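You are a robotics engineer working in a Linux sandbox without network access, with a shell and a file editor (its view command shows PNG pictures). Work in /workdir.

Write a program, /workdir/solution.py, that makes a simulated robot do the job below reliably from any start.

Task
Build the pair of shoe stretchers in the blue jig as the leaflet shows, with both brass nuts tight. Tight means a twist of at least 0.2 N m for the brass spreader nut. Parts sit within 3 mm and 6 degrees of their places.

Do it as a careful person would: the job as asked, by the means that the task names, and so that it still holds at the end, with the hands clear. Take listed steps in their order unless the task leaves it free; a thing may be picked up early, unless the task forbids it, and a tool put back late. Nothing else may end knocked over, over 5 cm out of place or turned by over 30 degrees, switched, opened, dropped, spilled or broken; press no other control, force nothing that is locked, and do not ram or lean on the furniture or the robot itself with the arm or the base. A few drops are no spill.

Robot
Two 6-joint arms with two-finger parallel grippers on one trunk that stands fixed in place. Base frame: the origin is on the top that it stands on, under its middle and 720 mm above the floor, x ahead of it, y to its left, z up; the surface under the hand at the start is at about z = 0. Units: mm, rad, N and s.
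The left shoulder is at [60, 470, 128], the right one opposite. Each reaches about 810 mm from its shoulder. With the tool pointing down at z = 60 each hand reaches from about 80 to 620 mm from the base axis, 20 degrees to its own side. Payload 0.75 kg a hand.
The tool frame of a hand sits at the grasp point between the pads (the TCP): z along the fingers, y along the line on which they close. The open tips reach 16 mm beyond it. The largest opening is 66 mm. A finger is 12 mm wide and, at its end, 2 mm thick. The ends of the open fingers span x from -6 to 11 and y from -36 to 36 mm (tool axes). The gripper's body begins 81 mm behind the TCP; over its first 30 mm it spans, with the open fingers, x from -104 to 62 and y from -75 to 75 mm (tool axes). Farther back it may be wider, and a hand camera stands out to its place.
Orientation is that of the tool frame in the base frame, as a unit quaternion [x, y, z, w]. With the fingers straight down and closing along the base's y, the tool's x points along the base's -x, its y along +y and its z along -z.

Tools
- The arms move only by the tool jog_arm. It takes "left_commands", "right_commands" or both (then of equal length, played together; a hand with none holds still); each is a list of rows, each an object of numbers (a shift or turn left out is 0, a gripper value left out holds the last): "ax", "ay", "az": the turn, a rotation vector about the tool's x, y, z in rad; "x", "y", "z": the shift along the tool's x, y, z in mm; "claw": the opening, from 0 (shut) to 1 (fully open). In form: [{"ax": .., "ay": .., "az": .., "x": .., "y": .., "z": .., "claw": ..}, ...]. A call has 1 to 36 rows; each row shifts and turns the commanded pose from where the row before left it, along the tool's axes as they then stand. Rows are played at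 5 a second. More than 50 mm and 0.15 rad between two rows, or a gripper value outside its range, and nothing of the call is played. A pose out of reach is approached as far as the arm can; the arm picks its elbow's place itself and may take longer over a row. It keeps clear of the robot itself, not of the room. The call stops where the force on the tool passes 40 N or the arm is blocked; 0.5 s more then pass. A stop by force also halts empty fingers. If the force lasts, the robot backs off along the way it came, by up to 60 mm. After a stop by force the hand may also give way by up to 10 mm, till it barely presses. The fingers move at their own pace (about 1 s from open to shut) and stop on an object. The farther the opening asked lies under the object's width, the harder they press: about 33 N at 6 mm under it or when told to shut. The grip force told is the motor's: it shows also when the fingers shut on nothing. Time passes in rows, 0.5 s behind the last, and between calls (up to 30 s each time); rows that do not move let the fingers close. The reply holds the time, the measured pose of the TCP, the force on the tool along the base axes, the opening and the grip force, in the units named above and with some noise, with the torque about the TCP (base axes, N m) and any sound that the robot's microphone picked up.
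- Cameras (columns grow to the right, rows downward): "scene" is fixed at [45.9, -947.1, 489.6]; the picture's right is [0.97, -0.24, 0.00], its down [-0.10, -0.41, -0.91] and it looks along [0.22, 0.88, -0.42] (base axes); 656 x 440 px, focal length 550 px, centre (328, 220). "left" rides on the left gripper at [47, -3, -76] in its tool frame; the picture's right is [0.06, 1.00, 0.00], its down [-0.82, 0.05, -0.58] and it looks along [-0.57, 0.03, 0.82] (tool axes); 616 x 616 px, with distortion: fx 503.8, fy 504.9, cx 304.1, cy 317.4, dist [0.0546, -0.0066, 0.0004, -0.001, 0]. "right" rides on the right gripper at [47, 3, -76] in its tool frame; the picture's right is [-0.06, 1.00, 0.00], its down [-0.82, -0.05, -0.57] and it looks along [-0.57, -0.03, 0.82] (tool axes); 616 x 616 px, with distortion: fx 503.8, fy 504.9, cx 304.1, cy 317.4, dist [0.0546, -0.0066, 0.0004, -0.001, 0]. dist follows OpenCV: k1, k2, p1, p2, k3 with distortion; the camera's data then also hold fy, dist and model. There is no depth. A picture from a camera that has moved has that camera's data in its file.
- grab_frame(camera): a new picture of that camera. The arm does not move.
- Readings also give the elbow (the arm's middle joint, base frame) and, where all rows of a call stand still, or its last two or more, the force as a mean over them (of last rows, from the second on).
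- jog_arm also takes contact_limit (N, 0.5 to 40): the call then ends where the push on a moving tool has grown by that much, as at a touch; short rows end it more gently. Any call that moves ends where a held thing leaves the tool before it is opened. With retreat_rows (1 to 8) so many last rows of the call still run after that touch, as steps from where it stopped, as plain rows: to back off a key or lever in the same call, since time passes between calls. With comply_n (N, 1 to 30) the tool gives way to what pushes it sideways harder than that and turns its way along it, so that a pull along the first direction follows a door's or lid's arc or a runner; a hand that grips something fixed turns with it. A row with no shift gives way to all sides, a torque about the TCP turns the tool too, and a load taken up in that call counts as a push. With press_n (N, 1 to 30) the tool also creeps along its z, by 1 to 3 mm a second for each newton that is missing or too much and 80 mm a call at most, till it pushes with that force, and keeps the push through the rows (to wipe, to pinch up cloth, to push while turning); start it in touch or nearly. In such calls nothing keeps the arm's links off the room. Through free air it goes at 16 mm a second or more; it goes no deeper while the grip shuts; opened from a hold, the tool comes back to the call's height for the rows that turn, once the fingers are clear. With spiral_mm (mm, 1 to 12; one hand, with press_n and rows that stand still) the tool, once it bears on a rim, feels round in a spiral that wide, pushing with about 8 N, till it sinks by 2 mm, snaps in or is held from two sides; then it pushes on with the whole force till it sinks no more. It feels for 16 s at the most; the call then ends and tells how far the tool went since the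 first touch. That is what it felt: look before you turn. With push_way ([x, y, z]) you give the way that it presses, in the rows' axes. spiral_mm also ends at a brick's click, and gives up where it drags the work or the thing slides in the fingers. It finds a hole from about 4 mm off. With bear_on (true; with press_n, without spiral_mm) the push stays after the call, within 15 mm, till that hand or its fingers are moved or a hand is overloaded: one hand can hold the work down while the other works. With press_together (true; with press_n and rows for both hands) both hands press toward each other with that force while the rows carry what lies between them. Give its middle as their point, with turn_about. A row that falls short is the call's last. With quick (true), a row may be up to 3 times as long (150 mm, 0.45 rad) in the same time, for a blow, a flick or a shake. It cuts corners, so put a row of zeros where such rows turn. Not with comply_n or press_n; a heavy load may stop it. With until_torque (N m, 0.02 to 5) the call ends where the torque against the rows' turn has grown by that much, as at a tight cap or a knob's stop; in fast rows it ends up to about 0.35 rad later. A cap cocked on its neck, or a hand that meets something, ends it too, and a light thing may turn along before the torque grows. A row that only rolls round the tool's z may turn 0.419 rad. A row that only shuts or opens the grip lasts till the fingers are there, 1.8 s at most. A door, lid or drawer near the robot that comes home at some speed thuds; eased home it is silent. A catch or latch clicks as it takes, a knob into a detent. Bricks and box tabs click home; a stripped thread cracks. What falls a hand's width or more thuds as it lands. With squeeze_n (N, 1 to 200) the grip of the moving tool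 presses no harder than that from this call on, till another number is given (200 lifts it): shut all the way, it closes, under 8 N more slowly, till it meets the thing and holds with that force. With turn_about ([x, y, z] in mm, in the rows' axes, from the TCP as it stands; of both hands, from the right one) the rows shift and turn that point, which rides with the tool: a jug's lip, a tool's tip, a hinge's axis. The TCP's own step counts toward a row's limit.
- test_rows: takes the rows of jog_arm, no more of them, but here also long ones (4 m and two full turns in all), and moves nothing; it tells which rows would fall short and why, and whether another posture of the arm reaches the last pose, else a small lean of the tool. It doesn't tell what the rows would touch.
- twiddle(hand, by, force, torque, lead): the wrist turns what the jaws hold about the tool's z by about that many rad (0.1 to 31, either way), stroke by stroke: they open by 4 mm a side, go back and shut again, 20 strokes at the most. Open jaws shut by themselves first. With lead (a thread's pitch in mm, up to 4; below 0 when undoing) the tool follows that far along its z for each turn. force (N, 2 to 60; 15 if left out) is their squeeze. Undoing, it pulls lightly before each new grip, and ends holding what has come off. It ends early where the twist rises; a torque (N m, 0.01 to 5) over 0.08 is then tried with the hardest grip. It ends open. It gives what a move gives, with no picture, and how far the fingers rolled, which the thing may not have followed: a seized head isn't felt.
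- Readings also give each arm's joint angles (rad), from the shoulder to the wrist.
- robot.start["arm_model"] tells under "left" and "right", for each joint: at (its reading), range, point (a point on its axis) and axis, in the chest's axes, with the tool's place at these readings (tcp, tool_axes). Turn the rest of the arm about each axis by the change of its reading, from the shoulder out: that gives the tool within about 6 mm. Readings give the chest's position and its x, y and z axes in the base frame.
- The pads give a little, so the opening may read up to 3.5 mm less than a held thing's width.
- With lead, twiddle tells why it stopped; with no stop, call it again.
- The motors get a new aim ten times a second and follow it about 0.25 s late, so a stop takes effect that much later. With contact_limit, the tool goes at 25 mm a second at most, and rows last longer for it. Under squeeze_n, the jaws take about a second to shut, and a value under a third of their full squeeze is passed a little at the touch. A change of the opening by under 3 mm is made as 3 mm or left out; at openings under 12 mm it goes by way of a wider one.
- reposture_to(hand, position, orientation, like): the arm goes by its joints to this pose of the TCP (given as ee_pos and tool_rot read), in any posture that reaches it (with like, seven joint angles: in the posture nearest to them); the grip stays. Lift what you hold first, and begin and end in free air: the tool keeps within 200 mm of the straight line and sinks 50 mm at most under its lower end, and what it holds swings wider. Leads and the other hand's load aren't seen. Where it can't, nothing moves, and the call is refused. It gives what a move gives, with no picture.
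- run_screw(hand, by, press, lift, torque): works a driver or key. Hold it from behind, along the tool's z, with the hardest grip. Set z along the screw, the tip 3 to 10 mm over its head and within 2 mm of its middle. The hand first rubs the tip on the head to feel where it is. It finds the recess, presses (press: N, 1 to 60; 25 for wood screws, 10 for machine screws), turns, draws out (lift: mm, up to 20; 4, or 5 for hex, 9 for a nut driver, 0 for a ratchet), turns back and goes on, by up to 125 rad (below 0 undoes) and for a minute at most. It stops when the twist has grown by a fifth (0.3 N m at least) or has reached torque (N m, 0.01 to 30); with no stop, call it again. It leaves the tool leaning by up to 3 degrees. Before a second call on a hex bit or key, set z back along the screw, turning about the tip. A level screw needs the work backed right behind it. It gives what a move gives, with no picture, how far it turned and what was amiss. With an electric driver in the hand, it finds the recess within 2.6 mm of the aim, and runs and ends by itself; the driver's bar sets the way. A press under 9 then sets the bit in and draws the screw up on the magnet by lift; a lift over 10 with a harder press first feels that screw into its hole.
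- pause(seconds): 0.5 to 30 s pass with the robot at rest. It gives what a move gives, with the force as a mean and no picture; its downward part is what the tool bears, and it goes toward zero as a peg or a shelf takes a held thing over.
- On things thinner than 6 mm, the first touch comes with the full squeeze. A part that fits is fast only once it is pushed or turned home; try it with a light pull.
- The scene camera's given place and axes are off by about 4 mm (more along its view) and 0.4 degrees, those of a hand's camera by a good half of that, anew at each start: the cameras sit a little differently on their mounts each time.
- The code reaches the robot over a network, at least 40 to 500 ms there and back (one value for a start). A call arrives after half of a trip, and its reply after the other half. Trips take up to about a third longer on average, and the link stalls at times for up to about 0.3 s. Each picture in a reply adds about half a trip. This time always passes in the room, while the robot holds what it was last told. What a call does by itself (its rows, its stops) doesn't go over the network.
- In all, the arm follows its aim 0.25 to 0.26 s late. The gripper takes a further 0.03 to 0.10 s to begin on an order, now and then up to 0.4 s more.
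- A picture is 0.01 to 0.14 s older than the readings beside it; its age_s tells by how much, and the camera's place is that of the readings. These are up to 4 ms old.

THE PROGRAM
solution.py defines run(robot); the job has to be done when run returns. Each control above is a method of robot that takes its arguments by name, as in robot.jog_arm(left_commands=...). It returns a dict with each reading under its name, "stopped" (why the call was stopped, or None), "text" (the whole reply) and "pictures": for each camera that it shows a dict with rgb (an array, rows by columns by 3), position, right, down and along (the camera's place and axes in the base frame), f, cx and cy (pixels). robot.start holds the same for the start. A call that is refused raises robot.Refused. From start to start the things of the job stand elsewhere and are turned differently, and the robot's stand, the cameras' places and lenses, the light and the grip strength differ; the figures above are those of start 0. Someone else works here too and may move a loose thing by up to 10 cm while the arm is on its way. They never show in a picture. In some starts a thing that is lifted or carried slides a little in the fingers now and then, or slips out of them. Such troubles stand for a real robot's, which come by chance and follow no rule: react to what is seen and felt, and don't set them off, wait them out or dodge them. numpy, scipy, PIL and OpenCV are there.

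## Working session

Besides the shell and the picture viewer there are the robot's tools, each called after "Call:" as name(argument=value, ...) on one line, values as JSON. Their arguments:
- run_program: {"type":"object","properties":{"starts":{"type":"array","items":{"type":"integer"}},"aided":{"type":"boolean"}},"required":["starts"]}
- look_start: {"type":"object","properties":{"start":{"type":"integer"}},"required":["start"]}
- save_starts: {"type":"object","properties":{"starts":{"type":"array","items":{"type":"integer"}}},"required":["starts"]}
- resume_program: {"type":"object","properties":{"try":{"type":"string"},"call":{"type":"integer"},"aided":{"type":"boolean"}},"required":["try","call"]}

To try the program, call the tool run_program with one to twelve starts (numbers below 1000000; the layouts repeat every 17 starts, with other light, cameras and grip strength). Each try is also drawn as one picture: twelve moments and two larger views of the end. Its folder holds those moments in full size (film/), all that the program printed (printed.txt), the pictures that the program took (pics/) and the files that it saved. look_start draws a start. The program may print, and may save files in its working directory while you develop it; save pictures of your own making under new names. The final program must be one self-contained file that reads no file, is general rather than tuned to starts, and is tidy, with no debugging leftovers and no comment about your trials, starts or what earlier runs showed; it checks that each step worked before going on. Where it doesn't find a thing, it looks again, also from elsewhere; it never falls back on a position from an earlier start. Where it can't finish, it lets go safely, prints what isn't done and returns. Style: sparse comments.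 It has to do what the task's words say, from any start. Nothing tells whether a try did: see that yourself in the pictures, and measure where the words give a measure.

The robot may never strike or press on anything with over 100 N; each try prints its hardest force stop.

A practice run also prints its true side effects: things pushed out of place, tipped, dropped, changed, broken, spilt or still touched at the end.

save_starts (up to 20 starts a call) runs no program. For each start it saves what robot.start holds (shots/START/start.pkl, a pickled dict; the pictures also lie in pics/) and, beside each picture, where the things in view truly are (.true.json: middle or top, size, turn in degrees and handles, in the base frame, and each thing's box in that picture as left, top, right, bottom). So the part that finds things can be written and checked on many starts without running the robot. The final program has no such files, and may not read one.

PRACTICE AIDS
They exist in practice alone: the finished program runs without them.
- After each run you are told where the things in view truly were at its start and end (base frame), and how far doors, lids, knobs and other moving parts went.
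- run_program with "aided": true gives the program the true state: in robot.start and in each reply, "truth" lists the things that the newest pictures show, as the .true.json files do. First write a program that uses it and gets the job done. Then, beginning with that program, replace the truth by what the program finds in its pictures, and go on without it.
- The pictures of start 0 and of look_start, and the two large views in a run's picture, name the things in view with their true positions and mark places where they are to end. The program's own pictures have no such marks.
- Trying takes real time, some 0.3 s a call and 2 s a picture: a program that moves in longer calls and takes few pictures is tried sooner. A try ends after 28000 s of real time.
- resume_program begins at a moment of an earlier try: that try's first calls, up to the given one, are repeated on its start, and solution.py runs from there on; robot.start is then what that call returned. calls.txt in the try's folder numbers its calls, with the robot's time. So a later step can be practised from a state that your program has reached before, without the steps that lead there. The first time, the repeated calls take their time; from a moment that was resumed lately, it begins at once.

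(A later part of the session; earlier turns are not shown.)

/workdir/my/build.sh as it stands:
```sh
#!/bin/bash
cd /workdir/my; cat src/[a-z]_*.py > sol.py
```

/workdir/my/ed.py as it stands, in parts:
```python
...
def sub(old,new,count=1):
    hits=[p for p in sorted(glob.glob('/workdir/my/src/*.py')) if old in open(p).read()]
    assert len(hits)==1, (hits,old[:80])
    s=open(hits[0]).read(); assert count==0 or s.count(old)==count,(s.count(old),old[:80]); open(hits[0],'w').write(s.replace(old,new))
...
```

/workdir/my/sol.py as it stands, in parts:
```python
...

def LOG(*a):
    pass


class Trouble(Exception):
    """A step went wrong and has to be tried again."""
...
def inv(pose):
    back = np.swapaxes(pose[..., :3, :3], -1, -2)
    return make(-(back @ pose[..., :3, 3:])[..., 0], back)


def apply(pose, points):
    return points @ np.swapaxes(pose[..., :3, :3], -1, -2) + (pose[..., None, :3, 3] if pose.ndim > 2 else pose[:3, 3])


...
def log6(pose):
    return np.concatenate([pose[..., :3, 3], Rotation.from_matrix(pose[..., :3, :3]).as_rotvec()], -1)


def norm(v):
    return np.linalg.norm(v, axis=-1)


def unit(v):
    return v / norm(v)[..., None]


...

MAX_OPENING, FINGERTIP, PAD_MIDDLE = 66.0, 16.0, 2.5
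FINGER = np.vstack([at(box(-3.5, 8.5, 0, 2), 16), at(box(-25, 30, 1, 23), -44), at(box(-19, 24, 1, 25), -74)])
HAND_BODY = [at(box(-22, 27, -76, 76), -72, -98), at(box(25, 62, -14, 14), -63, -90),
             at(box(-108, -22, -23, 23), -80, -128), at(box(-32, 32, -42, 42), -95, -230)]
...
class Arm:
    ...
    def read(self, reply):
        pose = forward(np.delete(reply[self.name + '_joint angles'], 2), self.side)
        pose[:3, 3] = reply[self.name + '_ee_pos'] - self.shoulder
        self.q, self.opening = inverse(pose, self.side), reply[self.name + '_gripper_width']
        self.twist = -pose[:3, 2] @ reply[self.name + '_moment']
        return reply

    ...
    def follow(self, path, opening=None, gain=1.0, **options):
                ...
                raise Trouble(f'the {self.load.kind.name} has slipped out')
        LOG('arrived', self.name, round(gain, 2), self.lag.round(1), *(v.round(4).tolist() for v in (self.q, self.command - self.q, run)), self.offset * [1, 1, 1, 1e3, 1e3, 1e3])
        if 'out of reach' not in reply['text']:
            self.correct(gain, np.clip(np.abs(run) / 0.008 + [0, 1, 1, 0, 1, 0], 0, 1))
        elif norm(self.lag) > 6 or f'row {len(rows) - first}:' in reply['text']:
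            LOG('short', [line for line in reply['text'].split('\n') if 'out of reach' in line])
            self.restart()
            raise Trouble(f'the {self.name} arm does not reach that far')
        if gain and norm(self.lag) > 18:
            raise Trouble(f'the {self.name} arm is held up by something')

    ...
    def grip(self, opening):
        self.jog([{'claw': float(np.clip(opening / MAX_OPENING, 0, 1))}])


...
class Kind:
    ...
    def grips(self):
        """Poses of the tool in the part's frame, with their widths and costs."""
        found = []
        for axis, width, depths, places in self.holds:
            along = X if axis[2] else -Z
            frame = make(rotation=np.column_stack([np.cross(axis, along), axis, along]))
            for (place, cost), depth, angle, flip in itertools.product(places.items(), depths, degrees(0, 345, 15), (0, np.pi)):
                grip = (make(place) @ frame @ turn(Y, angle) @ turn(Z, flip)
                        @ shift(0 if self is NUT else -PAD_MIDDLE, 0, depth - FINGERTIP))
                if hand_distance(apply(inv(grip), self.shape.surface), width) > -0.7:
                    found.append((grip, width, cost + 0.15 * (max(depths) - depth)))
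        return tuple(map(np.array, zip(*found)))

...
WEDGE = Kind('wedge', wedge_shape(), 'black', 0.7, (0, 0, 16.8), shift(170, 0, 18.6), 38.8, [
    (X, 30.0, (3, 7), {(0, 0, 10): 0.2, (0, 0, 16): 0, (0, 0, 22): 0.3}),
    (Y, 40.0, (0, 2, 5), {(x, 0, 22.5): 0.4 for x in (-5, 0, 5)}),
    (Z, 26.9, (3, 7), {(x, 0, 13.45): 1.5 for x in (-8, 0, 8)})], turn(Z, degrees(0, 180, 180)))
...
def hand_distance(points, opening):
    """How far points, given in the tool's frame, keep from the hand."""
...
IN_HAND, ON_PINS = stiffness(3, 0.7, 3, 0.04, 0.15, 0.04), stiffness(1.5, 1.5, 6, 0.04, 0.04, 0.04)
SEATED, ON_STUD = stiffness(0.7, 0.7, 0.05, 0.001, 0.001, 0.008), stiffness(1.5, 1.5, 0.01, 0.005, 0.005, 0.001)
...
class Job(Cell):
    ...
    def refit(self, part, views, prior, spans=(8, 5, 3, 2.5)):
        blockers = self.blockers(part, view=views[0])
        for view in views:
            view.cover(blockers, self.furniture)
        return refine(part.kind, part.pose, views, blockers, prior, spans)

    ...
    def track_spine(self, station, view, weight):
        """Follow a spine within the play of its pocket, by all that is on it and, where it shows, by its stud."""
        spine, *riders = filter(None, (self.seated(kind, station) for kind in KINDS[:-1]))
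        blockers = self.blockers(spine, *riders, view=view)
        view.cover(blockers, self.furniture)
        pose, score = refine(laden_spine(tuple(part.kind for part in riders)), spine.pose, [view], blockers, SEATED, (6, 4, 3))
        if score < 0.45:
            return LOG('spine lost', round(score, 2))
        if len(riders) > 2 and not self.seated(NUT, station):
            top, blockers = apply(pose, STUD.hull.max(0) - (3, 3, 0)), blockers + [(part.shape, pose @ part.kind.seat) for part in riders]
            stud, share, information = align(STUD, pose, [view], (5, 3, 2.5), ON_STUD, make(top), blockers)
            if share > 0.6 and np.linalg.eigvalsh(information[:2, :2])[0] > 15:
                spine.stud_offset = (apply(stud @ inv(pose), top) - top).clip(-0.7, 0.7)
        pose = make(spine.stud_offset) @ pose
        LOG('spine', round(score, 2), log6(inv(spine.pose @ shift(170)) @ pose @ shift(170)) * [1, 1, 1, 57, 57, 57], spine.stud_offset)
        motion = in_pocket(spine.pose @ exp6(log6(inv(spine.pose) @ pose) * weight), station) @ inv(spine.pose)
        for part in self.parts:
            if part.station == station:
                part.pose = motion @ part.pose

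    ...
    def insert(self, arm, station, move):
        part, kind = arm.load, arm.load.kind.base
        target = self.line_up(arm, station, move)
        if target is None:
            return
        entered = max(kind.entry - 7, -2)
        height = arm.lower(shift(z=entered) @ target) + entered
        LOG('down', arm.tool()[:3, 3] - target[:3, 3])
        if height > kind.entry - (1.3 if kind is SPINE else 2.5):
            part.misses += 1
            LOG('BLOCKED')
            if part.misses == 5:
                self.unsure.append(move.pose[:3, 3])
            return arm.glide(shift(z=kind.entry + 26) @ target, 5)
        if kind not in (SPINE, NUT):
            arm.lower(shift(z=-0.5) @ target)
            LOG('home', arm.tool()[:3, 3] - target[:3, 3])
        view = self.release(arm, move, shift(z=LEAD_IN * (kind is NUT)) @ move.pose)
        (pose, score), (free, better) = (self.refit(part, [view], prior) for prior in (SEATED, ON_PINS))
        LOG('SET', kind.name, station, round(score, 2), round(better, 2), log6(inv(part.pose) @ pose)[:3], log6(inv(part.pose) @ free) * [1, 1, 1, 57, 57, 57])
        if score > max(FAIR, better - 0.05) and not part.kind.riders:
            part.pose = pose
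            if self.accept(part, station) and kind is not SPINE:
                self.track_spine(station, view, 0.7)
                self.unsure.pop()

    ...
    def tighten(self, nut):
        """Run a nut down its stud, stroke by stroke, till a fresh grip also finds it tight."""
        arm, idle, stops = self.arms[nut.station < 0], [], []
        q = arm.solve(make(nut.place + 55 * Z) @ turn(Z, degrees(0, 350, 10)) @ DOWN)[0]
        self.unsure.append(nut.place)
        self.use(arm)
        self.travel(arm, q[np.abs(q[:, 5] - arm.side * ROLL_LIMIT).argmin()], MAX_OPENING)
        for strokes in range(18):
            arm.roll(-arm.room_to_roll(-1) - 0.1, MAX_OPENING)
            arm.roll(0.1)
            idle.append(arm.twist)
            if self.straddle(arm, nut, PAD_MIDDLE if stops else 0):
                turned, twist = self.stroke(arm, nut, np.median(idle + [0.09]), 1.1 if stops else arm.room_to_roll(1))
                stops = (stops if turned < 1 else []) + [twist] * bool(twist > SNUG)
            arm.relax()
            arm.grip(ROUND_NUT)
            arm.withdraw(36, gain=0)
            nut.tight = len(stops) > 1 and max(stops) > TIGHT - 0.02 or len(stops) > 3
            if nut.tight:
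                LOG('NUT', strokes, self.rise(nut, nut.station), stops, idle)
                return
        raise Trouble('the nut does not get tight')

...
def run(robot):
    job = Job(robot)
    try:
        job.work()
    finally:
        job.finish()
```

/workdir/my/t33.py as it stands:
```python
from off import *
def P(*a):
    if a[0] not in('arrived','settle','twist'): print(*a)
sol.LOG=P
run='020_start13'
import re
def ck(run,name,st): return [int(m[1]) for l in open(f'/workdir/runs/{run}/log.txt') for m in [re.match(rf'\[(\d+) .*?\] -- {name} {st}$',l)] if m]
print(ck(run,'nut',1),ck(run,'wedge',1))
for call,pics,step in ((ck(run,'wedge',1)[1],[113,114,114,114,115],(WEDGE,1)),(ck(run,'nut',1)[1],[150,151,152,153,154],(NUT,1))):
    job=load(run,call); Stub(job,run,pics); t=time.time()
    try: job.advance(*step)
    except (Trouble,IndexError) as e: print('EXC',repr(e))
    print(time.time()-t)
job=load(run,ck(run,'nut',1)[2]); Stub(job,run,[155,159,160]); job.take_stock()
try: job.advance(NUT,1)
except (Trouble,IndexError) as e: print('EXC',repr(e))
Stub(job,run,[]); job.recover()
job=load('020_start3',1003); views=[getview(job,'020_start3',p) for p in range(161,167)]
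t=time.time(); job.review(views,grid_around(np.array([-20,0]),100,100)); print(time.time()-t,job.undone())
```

View /workdir/my/o.png

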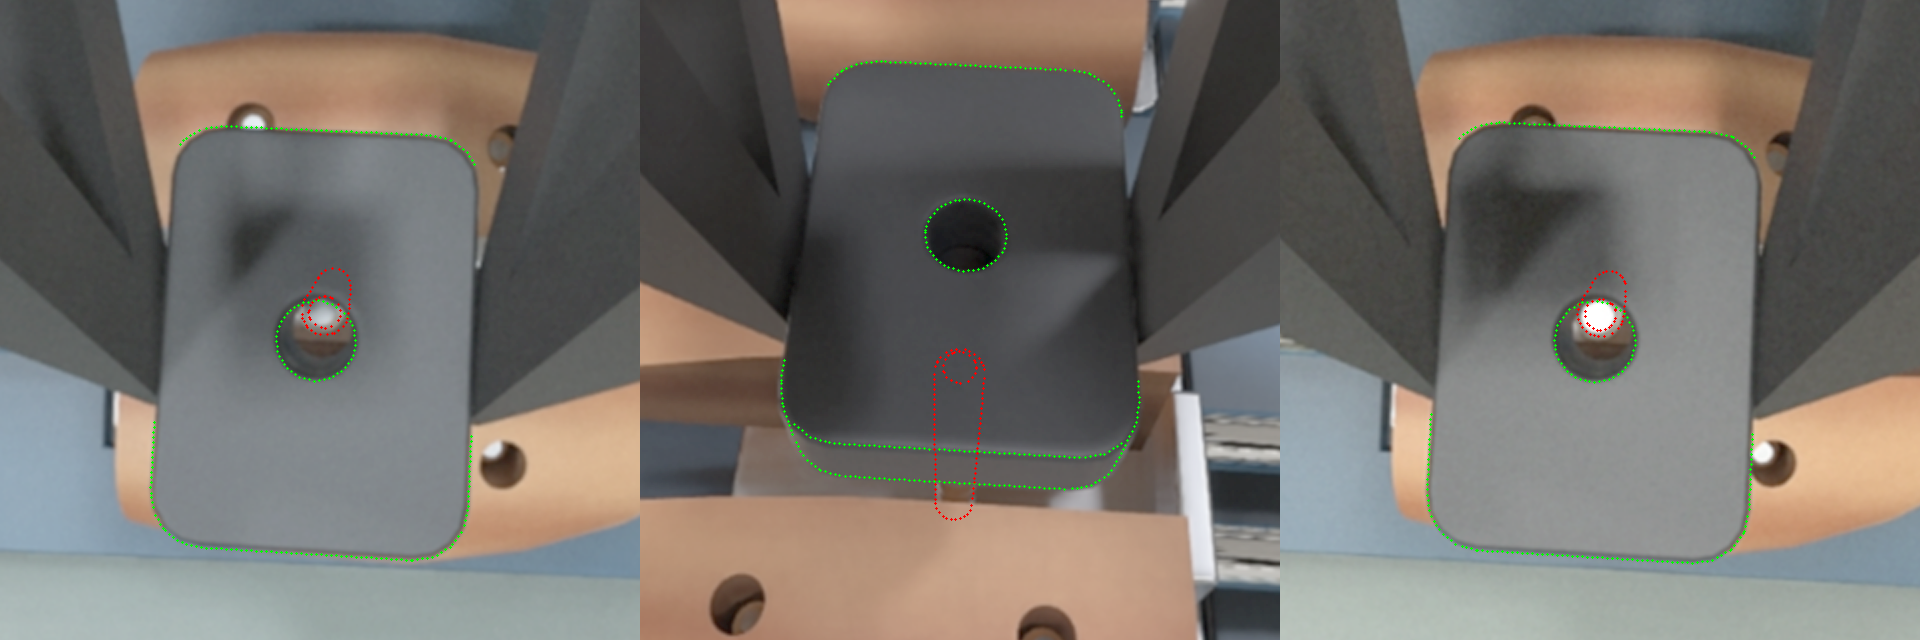

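```bash
cd /workdir/my; cat > e14.py <<'EOF'
from ed import *
sub("""                if hand_distance(apply(inv(grip), self.shape.surface), width) > -0.7:
                    found.append((grip, width, cost + 0.15 * (max(depths) - depth)))
""","""                face_on = self is WEDGE and grip[2, :3] @ LINE_OF_SIGHT < -0.95
                if hand_distance(apply(inv(grip), self.shape.surface), width) > -0.7:
                    found.append((grip, width, cost + 0.15 * (max(depths) - depth) + 2.5 * face_on))
""")
sub('''        """Poses of the tool in the part's frame, with their widths and costs."""''',
    '''        """Poses of the tool in the part's frame, with their widths and costs. A wedge seen face on hides its tilt."""''')
sub("MAX_OPENING, FINGERTIP, PAD_MIDDLE = 66.0, 16.0, 2.5\n","MAX_OPENING, FINGERTIP, PAD_MIDDLE = 66.0, 16.0, 2.5\nLINE_OF_SIGHT = unit(np.array([-47, 0, 76]))\n")
sub("        if gain and norm(self.lag) > 18:","        if gain and norm(self.lag) > 18 + 6 * np.abs(run[:3]).max():")
sub("        for strokes in range(18):","        for _ in range(18):")
sub("LOG('NUT', strokes,","LOG('NUT', len(idle) - 1,")
sub("        (pose, score), (free, better) = (self.refit(part, [view], prior) for prior in (SEATED, ON_PINS))\n",
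    "        (pose, score), (_, better) = (self.refit(part, [view], prior) for prior in (SEATED, ON_PINS))\n")
sub("log6(inv(part.pose) @ free) * [1, 1, 1, 57, 57, 57])","log6(inv(part.pose) @ _) * [1, 1, 1, 57, 57, 57])")
sub("            return LOG('spine lost', round(score, 2))\n","            LOG('spine lost', round(score, 2))\n            return\n")
EOF
cat ed.py; python3 e14.py; ./build.sh
cat > pure.py <<'EOF'
import re,ast,sys,builtins
s=open('/workdir/my/sol.py').read()
s=s.replace("def LOG(*a):\n    pass\n\n\n","")
s=''.join(l for l in s.splitlines(True) if not l.lstrip().startswith('LOG('))
assert 'LOG' not in s
tree=ast.parse(s)
open('/workdir/my/pure_out.py','w').write(s)
# unused names
loads={}
for n in ast.walk(tree):
    if isinstance(n,ast.Name) and isinstance(n.ctx,ast.Load): loads[n.id]=1
    if isinstance(n,ast.Attribute) and isinstance(n.ctx,ast.Load): loads[n.attr]=1
for n in ast.walk(tree):
    if isinstance(n,(ast.FunctionDef,ast.ClassDef)) and n.name not in loads and not n.name.startswith('__') and n.name!='run': print('unused def',n.name)
    if isinstance(n,ast.Attribute) and isinstance(n.ctx,ast.Store) and n.attr not in loads: print('unused attr',n.attr)
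    if isinstance(n,ast.FunctionDef):
        st={m.id for m in ast.walk(n) if isinstance(m,ast.Name) and isinstance(m.ctx,ast.Store)}|{a.arg for a in n.args.args}
        ld={m.id for m in ast.walk(n) if isinstance(m,ast.Name) and isinstance(m.ctx,ast.Load)}
        if st-ld-{'_','self'}: print('unused local',n.name,st-ld-{'_','self'})
for n in tree.body:
    if isinstance(n,ast.Assign):
        for m in ast.walk(n):
            if isinstance(m,ast.Name) and isinstance(m.ctx,ast.Store) and m.id not in loads: print('unused global',m.id)
L=s.splitlines(); print(len(L),'lines; longer than 130:',sum(len(l)>130 for l in L),'max',max(map(len,L)))
EOF
python3 pure.py; python3 t33.py 2>&1 | tail -5
```

```text
import glob
def sub(old,new,count=1):
    hits=[p for p in sorted(glob.glob('/workdir/my/src/*.py')) if old in open(p).read()]
    assert len(hits)==1, (hits,old[:80])
    s=open(hits[0]).read(); assert count==0 or s.count(old)==count,(s.count(old),old[:80]); open(hits[0],'w').write(s.replace(old,new))
def between(a,b,new):
    hits=[p for p in sorted(glob.glob('/workdir/my/src/*.py')) if a in open(p).read()]
    assert len(hits)==1,(hits,a)
    s=open(hits[0]).read(); assert s.count(a)==1,a; i=s.index(a); j=s.index(b,i+len(a)) if b else len(s); open(hits[0],'w').write(s[:i]+new+s[j:])
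2059 lines; longer than 130: 5 max 138
review heel block -1 [-94.76 -55.4   46.91] 0.96 0.7 [-0.06  0.35 -0.47  0.05  0.31 -0.41]
review nut 1 [52.66 57.27 73.61] 0.88 0.47 [ 0.02 -1.47 -0.06 -0.23  0.14 -0.07]
review nut -1 [ 52.85 -54.99  78.9 ] 0.5 0.79 [ 0.01 -0.55 -0.61 -0.27 -0.22 -0.13]
instead 0.9 ('nut', array([ 52.86, -55.63,  73.35]))
3.0463829040527344 [(<sol.Kind object at 0x7f63fbca57f0>, -1)]
```

```bash
cd /workdir/my; cp -r src src_023; cat ../solution.py
```

```text
import sys; sys.path.insert(0,'/workdir/my'); import devrun
def run(robot): devrun.run(robot,t=2700,trouble=12)
```

Call:
run_program(starts=[39,42,47,48,50,51,55,56,58,61,64,66])

```text
start 39: the program ran to its end; ended at 1683 s after 1052 calls; force stops 0; side effects: none; picture: runs/023_start39/film.png
truly, at the start (base frame, mm): stretcher spine middle [343.0, 175.0, 39.0], turned -90.0 degrees; cedar toe half middle [407.0, -233.0, 27.0], turned -90.0 degrees; cedar toe half middle [407.0, -166.0, 27.0], turned -90.0 degrees; cedar heel block middle [221.0, -381.0, 32.0], turned -175.0 degrees; spreader wedge middle [557.0, 267.0, 14.0], turned -73.0 degrees; stretcher spine middle [343.0, 270.0, 39.0], turned -90.0 degrees; cedar toe half middle [372.0, -483.0, 17.0], turned -36.0 degrees; cedar toe half middle [407.0, -301.0, 27.0], turned -90.0 degrees; cedar heel block middle [256.0, -160.0, 32.0], turned -5.0 degrees; spreader wedge middle [465.0, 460.0, 15.0], turned 22.0 degrees; brass spreader nut middle [201.0, 431.0, 11.0], turned 114.0 degrees; brass spreader nut middle [212.0, -243.0, 17.0], turned 127.0 degrees; stretcher jig middle [348.0, 0.0, 18.0], turned -90.0 degrees; stretcher board middle [348.0, 0.0, 11.0], turned -90.0 degrees;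 leaflet middle [619.0, -59.0, 133.0], turned -88.0 degrees
truly, at the end (base frame, mm): stretcher spine middle [334.0, -55.0, 50.0], turned -90.0 degrees; cedar toe half middle [424.0, 83.0, 42.0], turned -90.0 degrees; cedar toe half middle [424.0, 30.0, 42.0], turned -90.0 degrees; cedar heel block middle [254.0, -54.0, 46.0], turned -90.0 degrees; spreader wedge middle [401.0, -55.0, 53.0], turned 89.0 degrees; stretcher spine middle [334.0, 56.0, 50.0], turned -90.0 degrees; cedar toe half middle [424.0, -29.0, 42.0], turned -91.0 degrees; cedar toe half middle [423.0, -82.0, 42.0], turned -91.0 degrees; cedar heel block middle [254.0, 56.0, 46.0], turned -90.0 degrees; spreader wedge middle [402.0, 56.0, 53.0], turned -90.0 degrees; brass spreader nut middle [401.0, 56.0, 73.0], turned -130.0 degrees; brass spreader nut middle [401.0, -55.0, 73.0], turned 179.0 degrees; stretcher jig middle [348.0, 0.0, 18.0], turned -90.0 degrees; stretcher board middle [348.0, 0.0, 11.0], turned -90.0 degrees; leaflet middle [619.0, -59.0, 133.0], turned -88.0 degrees

start 42: the program ran to its end; ended at 1502 s after 932 calls; force stops 0; side effects: none; picture: runs/023_start42/film.png
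truly, at the start (base frame, mm): stretcher spine middle [343.0, 175.0, 39.0], turned -90.0 degrees; cedar toe half middle [407.0, -233.0, 27.0], turned -90.0 degrees; cedar toe half middle [407.0, -166.0, 27.0], turned -90.0 degrees; cedar heel block middle [249.0, -150.0, 32.0], turned 167.0 degrees; spreader wedge middle [456.0, 368.0, 24.0], turned -27.0 degrees; stretcher spine middle [343.0, 270.0, 39.0], turned -90.0 degrees; cedar toe half middle [440.0, -451.0, 22.0], turned 138.0 degrees; cedar toe half middle [407.0, -301.0, 27.0], turned -90.0 degrees; cedar heel block middle [222.0, -301.0, 32.0], turned 155.0 degrees; spreader wedge middle [348.0, 365.0, 24.0], turned -90.0 degrees; brass spreader nut middle [282.0, 401.0, 17.0], turned -11.0 degrees; brass spreader nut middle [235.0, -392.0, 17.0], turned -10.0 degrees; stretcher jig middle [348.0, 0.0, 18.0], turned -90.0 degrees; stretcher board middle [348.0, 0.0, 11.0], turned -90.0 degrees; leaflet middle [640.0, -19.0, 133.0], turned -90.0 degrees
truly, at the end (base frame, mm): stretcher spine middle [333.0, -55.0, 50.0], turned -90.0 degrees; cedar toe half middle [424.0, 81.0, 42.0], turned -90.0 degrees; cedar toe half middle [423.0, 29.0, 42.0], turned -91.0 degrees; cedar heel block middle [253.0, 56.0, 46.0], turned -90.0 degrees; spreader wedge middle [401.0, 55.0, 53.0], turned 89.0 degrees; stretcher spine middle [334.0, 55.0, 50.0], turned -90.0 degrees; cedar toe half middle [422.0, -30.0, 42.0], turned -91.0 degrees; cedar toe half middle [423.0, -82.0, 42.0], turned -91.0 degrees; cedar heel block middle [253.0, -54.0, 46.0], turned -91.0 degrees; spreader wedge middle [400.0, -56.0, 53.0], turned 89.0 degrees; brass spreader nut middle [401.0, 55.0, 73.0], turned 50.0 degrees;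 brass spreader nut middle [400.0, -56.0, 73.0], turned 139.0 degrees; stretcher jig middle [348.0, 0.0, 18.0], turned -90.0 degrees; stretcher board middle [348.0, 0.0, 11.0], turned -90.0 degrees

start 47: the program ran to its end; ended at 1606 s after 954 calls; force stops 0; side effects: none; picture: runs/023_start47/film.png
truly, at the start (base frame, mm): stretcher spine middle [372.0, 207.0, 39.0], turned 92.0 degrees; cedar toe half middle [407.0, -233.0, 27.0], turned -90.0 degrees; cedar toe half middle [407.0, -166.0, 27.0], turned -90.0 degrees; cedar heel block middle [179.0, -170.0, 27.0], turned 3.0 degrees; spreader wedge middle [411.0, 400.0, 24.0], turned -31.0 degrees; stretcher spine middle [482.0, 299.0, 37.0], turned 81.0 degrees; cedar toe half middle [378.0, -472.0, 17.0], turned 135.0 degrees; cedar toe half middle [407.0, -301.0, 27.0], turned -90.0 degrees; cedar heel block middle [269.0, -227.0, 32.0], turned -114.0 degrees; spreader wedge middle [335.0, 388.0, 24.0], turned -162.0 degrees; brass spreader nut middle [255.0, 395.0, 17.0], turned 140.0 degrees; brass spreader nut middle [231.0, -401.0, 17.0], turned -163.0 degrees; stretcher jig middle [348.0, 0.0, 18.0], turned -90.0 degrees; stretcher board middle [348.0, 0.0, 11.0], turned -90.0 degrees; leaflet middle [621.0, 20.0, 133.0], turned -90.0 degrees
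truly, at the end (base frame, mm): stretcher spine middle [334.0, -55.0, 50.0], turned -90.0 degrees; cedar toe half middle [422.0, 82.0, 42.0], turned -90.0 degrees; cedar toe half middle [422.0, 29.0, 42.0], turned -90.0 degrees; cedar heel block middle [253.0, 56.0, 46.0], turned -91.0 degrees; spreader wedge middle [399.0, 55.0, 53.0], turned 89.0 degrees; stretcher spine middle [333.0, 56.0, 50.0], turned -90.0 degrees; cedar toe half middle [424.0, -30.0, 42.0], turned -91.0 degrees; cedar toe half middle [423.0, -82.0, 42.0], turned -90.0 degrees; cedar heel block middle [254.0, -54.0, 46.0], turned -91.0 degrees; spreader wedge middle [401.0, -55.0, 53.0], turned 89.0 degrees; brass spreader nut middle [400.0, 56.0, 73.0], turned -116.0 degrees; brass spreader nut middle [401.0, -55.0, 73.0], turned -68.0 degrees; stretcher jig middle [348.0, 0.0, 18.0], turned -90.0 degrees; stretcher board middle [348.0, 0.0, 11.0], turned -90.0 degrees

start 48: the program ran to its end; ended at 1646 s after 963 calls; force stops 0; side effects: none; picture: runs/023_start48/film.png
truly, at the start (base frame, mm): stretcher spine middle [343.0, 175.0, 39.0], turned -90.0 degrees; cedar toe half middle [407.0, -233.0, 27.0], turned -90.0 degrees; cedar toe half middle [407.0, -166.0, 27.0], turned -90.0 degrees; cedar heel block middle [216.0, -330.0, 32.0], turned -79.0 degrees; spreader wedge middle [457.0, 436.0, 19.0], turned 163.0 degrees; stretcher spine middle [343.0, 270.0, 39.0], turned -90.0 degrees; cedar toe half middle [327.0, -449.0, 23.0], turned -163.0 degrees; cedar toe half middle [420.0, -475.0, 19.0], turned -152.0 degrees; cedar heel block middle [184.0, -261.0, 28.0], turned 102.0 degrees; spreader wedge middle [478.0, 313.0, 24.0], turned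 -103.0 degrees; brass spreader nut middle [192.0, 299.0, 13.0], turned -29.0 degrees; brass spreader nut middle [127.0, -180.0, 6.0], turned 138.0 degrees; stretcher jig middle [348.0, 0.0, 18.0], turned -90.0 degrees; stretcher board middle [348.0, 0.0, 11.0], turned -90.0 degrees; leaflet middle [618.0, 10.0, 133.0], turned -90.0 degrees
truly, at the end (base frame, mm): stretcher spine middle [333.0, -55.0, 50.0], turned -90.0 degrees; cedar toe half middle [423.0, 82.0, 42.0], turned -90.0 degrees; cedar toe half middle [423.0, 29.0, 42.0], turned -90.0 degrees; cedar heel block middle [253.0, -54.0, 46.0], turned -90.0 degrees; spreader wedge middle [401.0, 56.0, 53.0], turned 90.0 degrees; stretcher spine middle [334.0, 56.0, 50.0], turned -90.0 degrees; cedar toe half middle [423.0, -30.0, 42.0], turned -91.0 degrees; cedar toe half middle [422.0, -82.0, 42.0], turned -91.0 degrees; cedar heel block middle [254.0, 56.0, 46.0], turned -90.0 degrees; spreader wedge middle [400.0, -55.0, 53.0], turned -91.0 degrees; brass spreader nut middle [401.0, 56.0, 73.0], turned -10.0 degrees; brass spreader nut middle [400.0, -55.0, 73.0], turned -156.0 degrees; stretcher jig middle [348.0, 0.0, 18.0], turned -90.0 degrees; stretcher board middle [348.0, 0.0, 11.0], turned -90.0 degrees

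start 50: the program ran to its end; ended at 1877 s after 1006 calls; force stops 0; side effects: none; picture: runs/023_start50/film.png
truly, at the start (base frame, mm): stretcher spine middle [383.0, 172.0, 39.0], turned 99.0 degrees; cedar toe half middle [407.0, -233.0, 27.0], turned -90.0 degrees; cedar toe half middle [407.0, -166.0, 27.0], turned -90.0 degrees; cedar heel block middle [245.0, -150.0, 32.0], turned 1.0 degrees; spreader wedge middle [495.0, 363.0, 24.0], turned 7.0 degrees; stretcher spine middle [343.0, 270.0, 39.0], turned -90.0 degrees; cedar toe half middle [396.0, -454.0, 22.0], turned 144.0 degrees; cedar toe half middle [407.0, -301.0, 27.0], turned -90.0 degrees; cedar heel block middle [250.0, -416.0, 32.0], turned -138.0 degrees; spreader wedge middle [432.0, 393.0, 24.0], turned 92.0 degrees; brass spreader nut middle [207.0, 158.0, 17.0], turned 35.0 degrees; brass spreader nut middle [239.0, -328.0, 17.0], turned -36.0 degrees; stretcher jig middle [348.0, 0.0, 18.0], turned -90.0 degrees; stretcher board middle [348.0, 0.0, 11.0], turned -90.0 degrees; leaflet middle [627.0, 45.0, 133.0], turned -86.0 degrees
truly, at the end (base frame, mm): stretcher spine middle [334.0, -55.0, 50.0], turned -91.0 degrees; cedar toe half middle [423.0, 82.0, 42.0], turned -90.0 degrees; cedar toe half middle [424.0, 29.0, 42.0], turned -90.0 degrees; cedar heel block middle [254.0, 56.0, 46.0], turned -90.0 degrees; spreader wedge middle [401.0, -56.0, 53.0], turned -91.0 degrees; stretcher spine middle [334.0, 56.0, 50.0], turned -90.0 degrees; cedar toe half middle [423.0, -30.0, 42.0], turned -91.0 degrees; cedar toe half middle [423.0, -83.0, 42.0], turned -91.0 degrees; cedar heel block middle [253.0, -54.0, 46.0], turned -91.0 degrees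; spreader wedge middle [401.0, 55.0, 53.0], turned 89.0 degrees; brass spreader nut middle [401.0, 55.0, 73.0], turned 139.0 degrees; brass spreader nut middle [401.0, -56.0, 73.0], turned 65.0 degrees; stretcher jig middle [348.0, 0.0, 18.0], turned -90.0 degrees; stretcher board middle [348.0, 0.0, 11.0], turned -90.0 degrees; leaflet middle [627.0, 45.0, 133.0], turned -86.0 degrees

start 51: the program ran to its end; ended at 1820 s after 966 calls; force stops 0; side effects: none; picture: runs/023_start51/film.png
truly, at the start (base frame, mm): stretcher spine middle [343.0, 175.0, 39.0], turned -90.0 degrees; cedar toe half middle [363.0, -459.0, 17.0], turned -119.0 degrees; cedar toe half middle [407.0, -166.0, 27.0], turned -90.0 degrees; cedar heel block middle [233.0, -163.0, 32.0], turned -89.0 degrees; spreader wedge middle [461.0, 449.0, 13.0], turned 66.0 degrees; stretcher spine middle [424.0, 259.0, 39.0], turned -93.0 degrees; cedar toe half middle [407.0, -368.0, 27.0], turned -90.0 degrees; cedar toe half middle [407.0, -301.0, 27.0], turned -90.0 degrees; cedar heel block middle [244.0, -281.0, 32.0], turned -65.0 degrees; spreader wedge middle [349.0, 413.0, 24.0], turned 116.0 degrees; brass spreader nut middle [217.0, 337.0, 17.0], turned 31.0 degrees; brass spreader nut middle [237.0, -342.0, 17.0], turned 92.0 degrees; stretcher jig middle [348.0, 0.0, 18.0], turned -90.0 degrees; stretcher board middle [348.0, 0.0, 11.0], turned -90.0 degrees; leaflet middle [636.0, -12.0, 133.0], turned -89.0 degrees
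truly, at the end (base frame, mm): stretcher spine middle [332.0, -55.0, 50.0], turned -90.0 degrees; cedar toe half middle [422.0, 82.0, 42.0], turned -91.0 degrees; cedar toe half middle [422.0, -82.0, 42.0], turned -92.0 degrees; cedar heel block middle [252.0, 56.0, 46.0], turned -90.0 degrees; spreader wedge middle [400.0, -56.0, 53.0], turned -91.0 degrees; stretcher spine middle [332.0, 56.0, 50.0], turned -90.0 degrees; cedar toe half middle [422.0, -29.0, 42.0], turned -91.0 degrees; cedar toe half middle [422.0, 30.0, 42.0], turned -90.0 degrees; cedar heel block middle [252.0, -54.0, 46.0], turned -91.0 degrees; spreader wedge middle [400.0, 56.0, 53.0], turned 90.0 degrees; brass spreader nut middle [399.0, 56.0, 73.0], turned 122.0 degrees; brass spreader nut middle [399.0, -55.0, 73.0], turned -126.0 degrees; stretcher jig middle [348.0, 0.0, 18.0], turned -90.0 degrees; stretcher board middle [348.0, 0.0, 11.0], turned -90.0 degrees

start 55: the program ran to its end; ended at 1741 s after 1032 calls; force stops 0; side effects: none; picture: runs/023_start55/film.png
truly, at the start (base frame, mm): stretcher spine middle [343.0, 175.0, 39.0], turned -90.0 degrees; cedar toe half middle [407.0, -233.0, 27.0], turned -90.0 degrees; cedar toe half middle [407.0, -166.0, 27.0], turned -90.0 degrees; cedar heel block middle [239.0, -157.0, 32.0], turned 39.0 degrees; spreader wedge middle [410.0, 334.0, 24.0], turned 17.0 degrees; stretcher spine middle [343.0, 270.0, 39.0], turned -90.0 degrees; cedar toe half middle [457.0, -454.0, 22.0], turned 158.0 degrees; cedar toe half middle [407.0, -301.0, 27.0], turned -90.0 degrees; cedar heel block middle [198.0, -273.0, 32.0], turned -118.0 degrees; spreader wedge middle [517.0, 379.0, 13.0], turned -10.0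 degrees; brass spreader nut middle [74.0, 136.0, 6.0], turned -35.0 degrees; brass spreader nut middle [211.0, -395.0, 17.0], turned 26.0 degrees; stretcher jig middle [348.0, 0.0, 18.0], turned -90.0 degrees; stretcher board middle [348.0, 0.0, 11.0], turned -90.0 degrees; leaflet middle [621.0, 44.0, 133.0], turned -89.0 degrees
truly, at the end (base frame, mm): stretcher spine middle [334.0, -55.0, 50.0], turned -90.0 degrees; cedar toe half middle [422.0, 81.0, 42.0], turned -91.0 degrees; cedar toe half middle [422.0, 29.0, 42.0], turned -91.0 degrees; cedar heel block middle [254.0, -54.0, 46.0], turned -91.0 degrees; spreader wedge middle [399.0, 55.0, 53.0], turned -92.0 degrees; stretcher spine middle [333.0, 56.0, 50.0], turned -90.0 degrees; cedar toe half middle [423.0, -30.0, 42.0], turned -91.0 degrees; cedar toe half middle [423.0, -82.0, 42.0], turned -91.0 degrees; cedar heel block middle [252.0, 56.0, 46.0], turned -91.0 degrees; spreader wedge middle [400.0, -56.0, 53.0], turned -91.0 degrees; brass spreader nut middle [400.0, 55.0, 73.0], turned 68.0 degrees; brass spreader nut middle [401.0, -56.0, 73.0], turned 96.0 degrees; stretcher jig middle [348.0, 0.0, 18.0], turned -90.0 degrees; stretcher board middle [348.0, 0.0, 11.0], turned -90.0 degrees; leaflet middle [621.0, 44.0, 133.0], turned -89.0 degrees

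start 56: the program ran to its end; ended at 1824 s after 1047 calls; force stops 0; side effects: none; picture: runs/023_start56/film.png
truly, at the start (base frame, mm): stretcher spine middle [343.0, 175.0, 39.0], turned -90.0 degrees; cedar toe half middle [407.0, -233.0, 27.0], turned -90.0 degrees; cedar toe half middle [407.0, -166.0, 27.0], turned -90.0 degrees; cedar heel block middle [221.0, -381.0, 32.0], turned -175.0 degrees; spreader wedge middle [557.0, 267.0, 14.0], turned -73.0 degrees; stretcher spine middle [343.0, 270.0, 39.0], turned -90.0 degrees; cedar toe half middle [372.0, -483.0, 17.0], turned -36.0 degrees; cedar toe half middle [407.0, -301.0, 27.0], turned -90.0 degrees; cedar heel block middle [256.0, -160.0, 32.0], turned -5.0 degrees; spreader wedge middle [465.0, 460.0, 15.0], turned 22.0 degrees; brass spreader nut middle [201.0, 431.0, 11.0], turned 114.0 degrees; brass spreader nut middle [212.0, -243.0, 17.0], turned 127.0 degrees; stretcher jig middle [348.0, 0.0, 18.0], turned -90.0 degrees; stretcher board middle [348.0, 0.0, 11.0], turned -90.0 degrees; leaflet middle [619.0, -59.0, 133.0], turned -88.0 degrees
truly, at the end (base frame, mm): stretcher spine middle [333.0, -55.0, 50.0], turned -91.0 degrees; cedar toe half middle [424.0, 82.0, 42.0], turned -91.0 degrees; cedar toe half middle [424.0, 29.0, 42.0], turned -90.0 degrees; cedar heel block middle [253.0, -54.0, 46.0], turned -91.0 degrees; spreader wedge middle [400.0, -55.0, 53.0], turned -91.0 degrees; stretcher spine middle [334.0, 56.0, 50.0], turned -90.0 degrees; cedar toe half middle [423.0, -30.0, 42.0], turned -91.0 degrees; cedar toe half middle [422.0, -82.0, 42.0], turned -91.0 degrees; cedar heel block middle [254.0, 56.0, 46.0], turned -90.0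 degrees; spreader wedge middle [401.0, 56.0, 53.0], turned -91.0 degrees; brass spreader nut middle [401.0, 56.0, 73.0], turned -57.0 degrees; brass spreader nut middle [400.0, -56.0, 73.0], turned -108.0 degrees; stretcher jig middle [348.0, 0.0, 18.0], turned -90.0 degrees; stretcher board middle [348.0, 0.0, 11.0], turned -90.0 degrees; leaflet middle [619.0, -59.0, 133.0], turned -88.0 degrees

start 58: the program ran to its end; ended at 1842 s after 1118 calls; force stops 0; side effects: none; picture: runs/023_start58/film.png
truly, at the start (base frame, mm): stretcher spine middle [343.0, 175.0, 39.0], turned -90.0 degrees; cedar toe half middle [407.0, -233.0, 27.0], turned -90.0 degrees; cedar toe half middle [407.0, -166.0, 27.0], turned -90.0 degrees; cedar heel block middle [278.0, -260.0, 32.0], turned 119.0 degrees; spreader wedge middle [544.0, 382.0, 15.0], turned 71.0 degrees; stretcher spine middle [347.0, 301.0, 39.0], turned -102.0 degrees; cedar toe half middle [345.0, -470.0, 17.0], turned 103.0 degrees; cedar toe half middle [407.0, -301.0, 27.0], turned -90.0 degrees; cedar heel block middle [146.0, -313.0, 22.0], turned 10.0 degrees; spreader wedge middle [408.0, 455.0, 15.0], turned -170.0 degrees; brass spreader nut middle [210.0, 212.0, 17.0], turned -178.0 degrees; brass spreader nut middle [155.0, -128.0, 6.0], turned 145.0 degrees; stretcher jig middle [348.0, 0.0, 18.0], turned -90.0 degrees; stretcher board middle [348.0, 0.0, 11.0], turned -90.0 degrees; leaflet middle [637.0, -23.0, 133.0], turned -90.0 degrees
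truly, at the end (base frame, mm): stretcher spine middle [332.0, -56.0, 50.0], turned -90.0 degrees; cedar toe half middle [424.0, 81.0, 42.0], turned -90.0 degrees; cedar toe half middle [423.0, 29.0, 42.0], turned -90.0 degrees; cedar heel block middle [254.0, 56.0, 46.0], turned -90.0 degrees; spreader wedge middle [400.0, -57.0, 53.0], turned 89.0 degrees; stretcher spine middle [334.0, 55.0, 50.0], turned -90.0 degrees; cedar toe half middle [422.0, -30.0, 42.0], turned -91.0 degrees; cedar toe half middle [422.0, -83.0, 42.0], turned -91.0 degrees; cedar heel block middle [252.0, -55.0, 46.0], turned -91.0 degrees; spreader wedge middle [402.0, 55.0, 53.0], turned 89.0 degrees; brass spreader nut middle [401.0, 55.0, 73.0], turned -81.0 degrees; brass spreader nut middle [399.0, -56.0, 73.0], turned 104.0 degrees; stretcher jig middle [348.0, 0.0, 18.0], turned -90.0 degrees; stretcher board middle [348.0, 0.0, 11.0], turned -90.0 degrees

start 61: the program ran to its end; ended at 1758 s after 1017 calls; force stops 0; side effects: none; picture: runs/023_start61/film.png
truly, at the start (base frame, mm): stretcher spine middle [343.0, 175.0, 39.0], turned -90.0 degrees; cedar toe half middle [407.0, -233.0, 27.0], turned -90.0 degrees; cedar toe half middle [407.0, -166.0, 27.0], turned -90.0 degrees; cedar heel block middle [288.0, -186.0, 32.0], turned -37.0 degrees; spreader wedge middle [371.0, 441.0, 13.0], turned 135.0 degrees; stretcher spine middle [402.0, 275.0, 39.0], turned 105.0 degrees; cedar toe half middle [341.0, -460.0, 17.0], turned -111.0 degrees; cedar toe half middle [407.0, -301.0, 27.0], turned -90.0 degrees; cedar heel block middle [252.0, -351.0, 32.0], turned 96.0 degrees; spreader wedge middle [342.0, 379.0, 24.0], turned 85.0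 degrees; brass spreader nut middle [276.0, 414.0, 17.0], turned -172.0 degrees; brass spreader nut middle [154.0, -331.0, 6.0], turned 35.0 degrees; stretcher jig middle [348.0, 0.0, 18.0], turned -90.0 degrees; stretcher board middle [348.0, 0.0, 11.0], turned -90.0 degrees; leaflet middle [625.0, -10.0, 133.0], turned -90.0 degrees
truly, at the end (base frame, mm): stretcher spine middle [332.0, -55.0, 50.0], turned -91.0 degrees; cedar toe half middle [422.0, 82.0, 42.0], turned -90.0 degrees; cedar toe half middle [422.0, 29.0, 42.0], turned -90.0 degrees; cedar heel block middle [252.0, 56.0, 46.0], turned -90.0 degrees; spreader wedge middle [399.0, -56.0, 53.0], turned -91.0 degrees; stretcher spine middle [332.0, 56.0, 50.0], turned -90.0 degrees; cedar toe half middle [422.0, -30.0, 42.0], turned -91.0 degrees; cedar toe half middle [421.0, -83.0, 42.0], turned -91.0 degrees; cedar heel block middle [252.0, -55.0, 46.0], turned -91.0 degrees; spreader wedge middle [400.0, 55.0, 53.0], turned -90.0 degrees; brass spreader nut middle [399.0, 56.0, 73.0], turned -76.0 degrees; brass spreader nut middle [399.0, -56.0, 73.0], turned 138.0 degrees; stretcher jig middle [348.0, 0.0, 18.0], turned -90.0 degrees; stretcher board middle [348.0, 0.0, 11.0], turned -90.0 degrees

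start 64: the program ran to its end; ended at 1630 s after 1072 calls; force stops 0; side effects: none; picture: runs/023_start64/film.png
truly, at the start (base frame, mm): stretcher spine middle [372.0, 207.0, 39.0], turned 92.0 degrees; cedar toe half middle [407.0, -233.0, 27.0], turned -90.0 degrees; cedar toe half middle [407.0, -166.0, 27.0], turned -90.0 degrees; cedar heel block middle [179.0, -170.0, 27.0], turned 3.0 degrees; spreader wedge middle [411.0, 400.0, 24.0], turned -31.0 degrees; stretcher spine middle [482.0, 299.0, 37.0], turned 81.0 degrees; cedar toe half middle [378.0, -472.0, 17.0], turned 135.0 degrees; cedar toe half middle [407.0, -301.0, 27.0], turned -90.0 degrees; cedar heel block middle [269.0, -227.0, 32.0], turned -114.0 degrees; spreader wedge middle [335.0, 388.0, 24.0], turned -162.0 degrees; brass spreader nut middle [255.0, 395.0, 17.0], turned 140.0 degrees; brass spreader nut middle [231.0, -401.0, 17.0], turned -163.0 degrees; stretcher jig middle [348.0, 0.0, 18.0], turned -90.0 degrees; stretcher board middle [348.0, 0.0, 11.0], turned -90.0 degrees; leaflet middle [621.0, 20.0, 133.0], turned -90.0 degrees
truly, at the end (base frame, mm): stretcher spine middle [333.0, -55.0, 50.0], turned -90.0 degrees; cedar toe half middle [422.0, 83.0, 42.0], turned -90.0 degrees; cedar toe half middle [422.0, 30.0, 42.0], turned -90.0 degrees; cedar heel block middle [253.0, -54.0, 46.0], turned -90.0 degrees; spreader wedge middle [400.0, 55.0, 53.0], turned 90.0 degrees; stretcher spine middle [332.0, 56.0, 50.0], turned -90.0 degrees; cedar toe half middle [423.0, -29.0, 42.0], turned -90.0 degrees; cedar toe half middle [423.0, -81.0, 42.0], turned -90.0 degrees; cedar heel block middle [252.0, 55.0, 46.0], turned -90.0 degrees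; spreader wedge middle [401.0, -55.0, 53.0], turned 89.0 degrees; brass spreader nut middle [399.0, 56.0, 73.0], turned -138.0 degrees; brass spreader nut middle [400.0, -55.0, 73.0], turned -80.0 degrees; stretcher jig middle [348.0, 0.0, 18.0], turned -90.0 degrees; stretcher board middle [348.0, 0.0, 11.0], turned -90.0 degrees

start 66: the program ran to its end; ended at 1573 s after 918 calls; force stops 0; side effects: none; picture: runs/023_start66/film.png
truly, at the start (base frame, mm): stretcher spine middle [343.0, 175.0, 39.0], turned -90.0 degrees; cedar toe half middle [381.0, -468.0, 19.0], turned 133.0 degrees; cedar toe half middle [407.0, -166.0, 27.0], turned -90.0 degrees; cedar heel block middle [242.0, -155.0, 32.0], turned -90.0 degrees; spreader wedge middle [410.0, 416.0, 24.0], turned -150.0 degrees; stretcher spine middle [326.0, 292.0, 39.0], turned 87.0 degrees; cedar toe half middle [407.0, -368.0, 27.0], turned -90.0 degrees; cedar toe half middle [407.0, -301.0, 27.0], turned -90.0 degrees; cedar heel block middle [230.0, -255.0, 32.0], turned -103.0 degrees; spreader wedge middle [341.0, 444.0, 13.0], turned -116.0 degrees; brass spreader nut middle [186.0, 230.0, 11.0], turned 20.0 degrees; brass spreader nut middle [217.0, -315.0, 17.0], turned 178.0 degrees; stretcher jig middle [348.0, 0.0, 18.0], turned -90.0 degrees; stretcher board middle [348.0, 0.0, 11.0], turned -90.0 degrees; leaflet middle [622.0, 29.0, 133.0], turned -88.0 degrees
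truly, at the end (base frame, mm): stretcher spine middle [333.0, -55.0, 50.0], turned -91.0 degrees; cedar toe half middle [423.0, -30.0, 42.0], turned -91.0 degrees; cedar toe half middle [423.0, 29.0, 42.0], turned -90.0 degrees; cedar heel block middle [253.0, 56.0, 46.0], turned -90.0 degrees; spreader wedge middle [400.0, 55.0, 53.0], turned -90.0 degrees; stretcher spine middle [333.0, 56.0, 50.0], turned -90.0 degrees; cedar toe half middle [423.0, 82.0, 42.0], turned -90.0 degrees; cedar toe half middle [423.0, -82.0, 42.0], turned -91.0 degrees; cedar heel block middle [253.0, -55.0, 46.0], turned -91.0 degrees; spreader wedge middle [401.0, -56.0, 53.0], turned 89.0 degrees; brass spreader nut middle [400.0, 55.0, 73.0], turned 151.0 degrees; brass spreader nut middle [400.0, -56.0, 73.0], turned -35.0 degrees; stretcher jig middle [348.0, 0.0, 18.0], turned -90.0 degrees; stretcher board middle [348.0, 0.0, 11.0], turned -90.0 degrees
```

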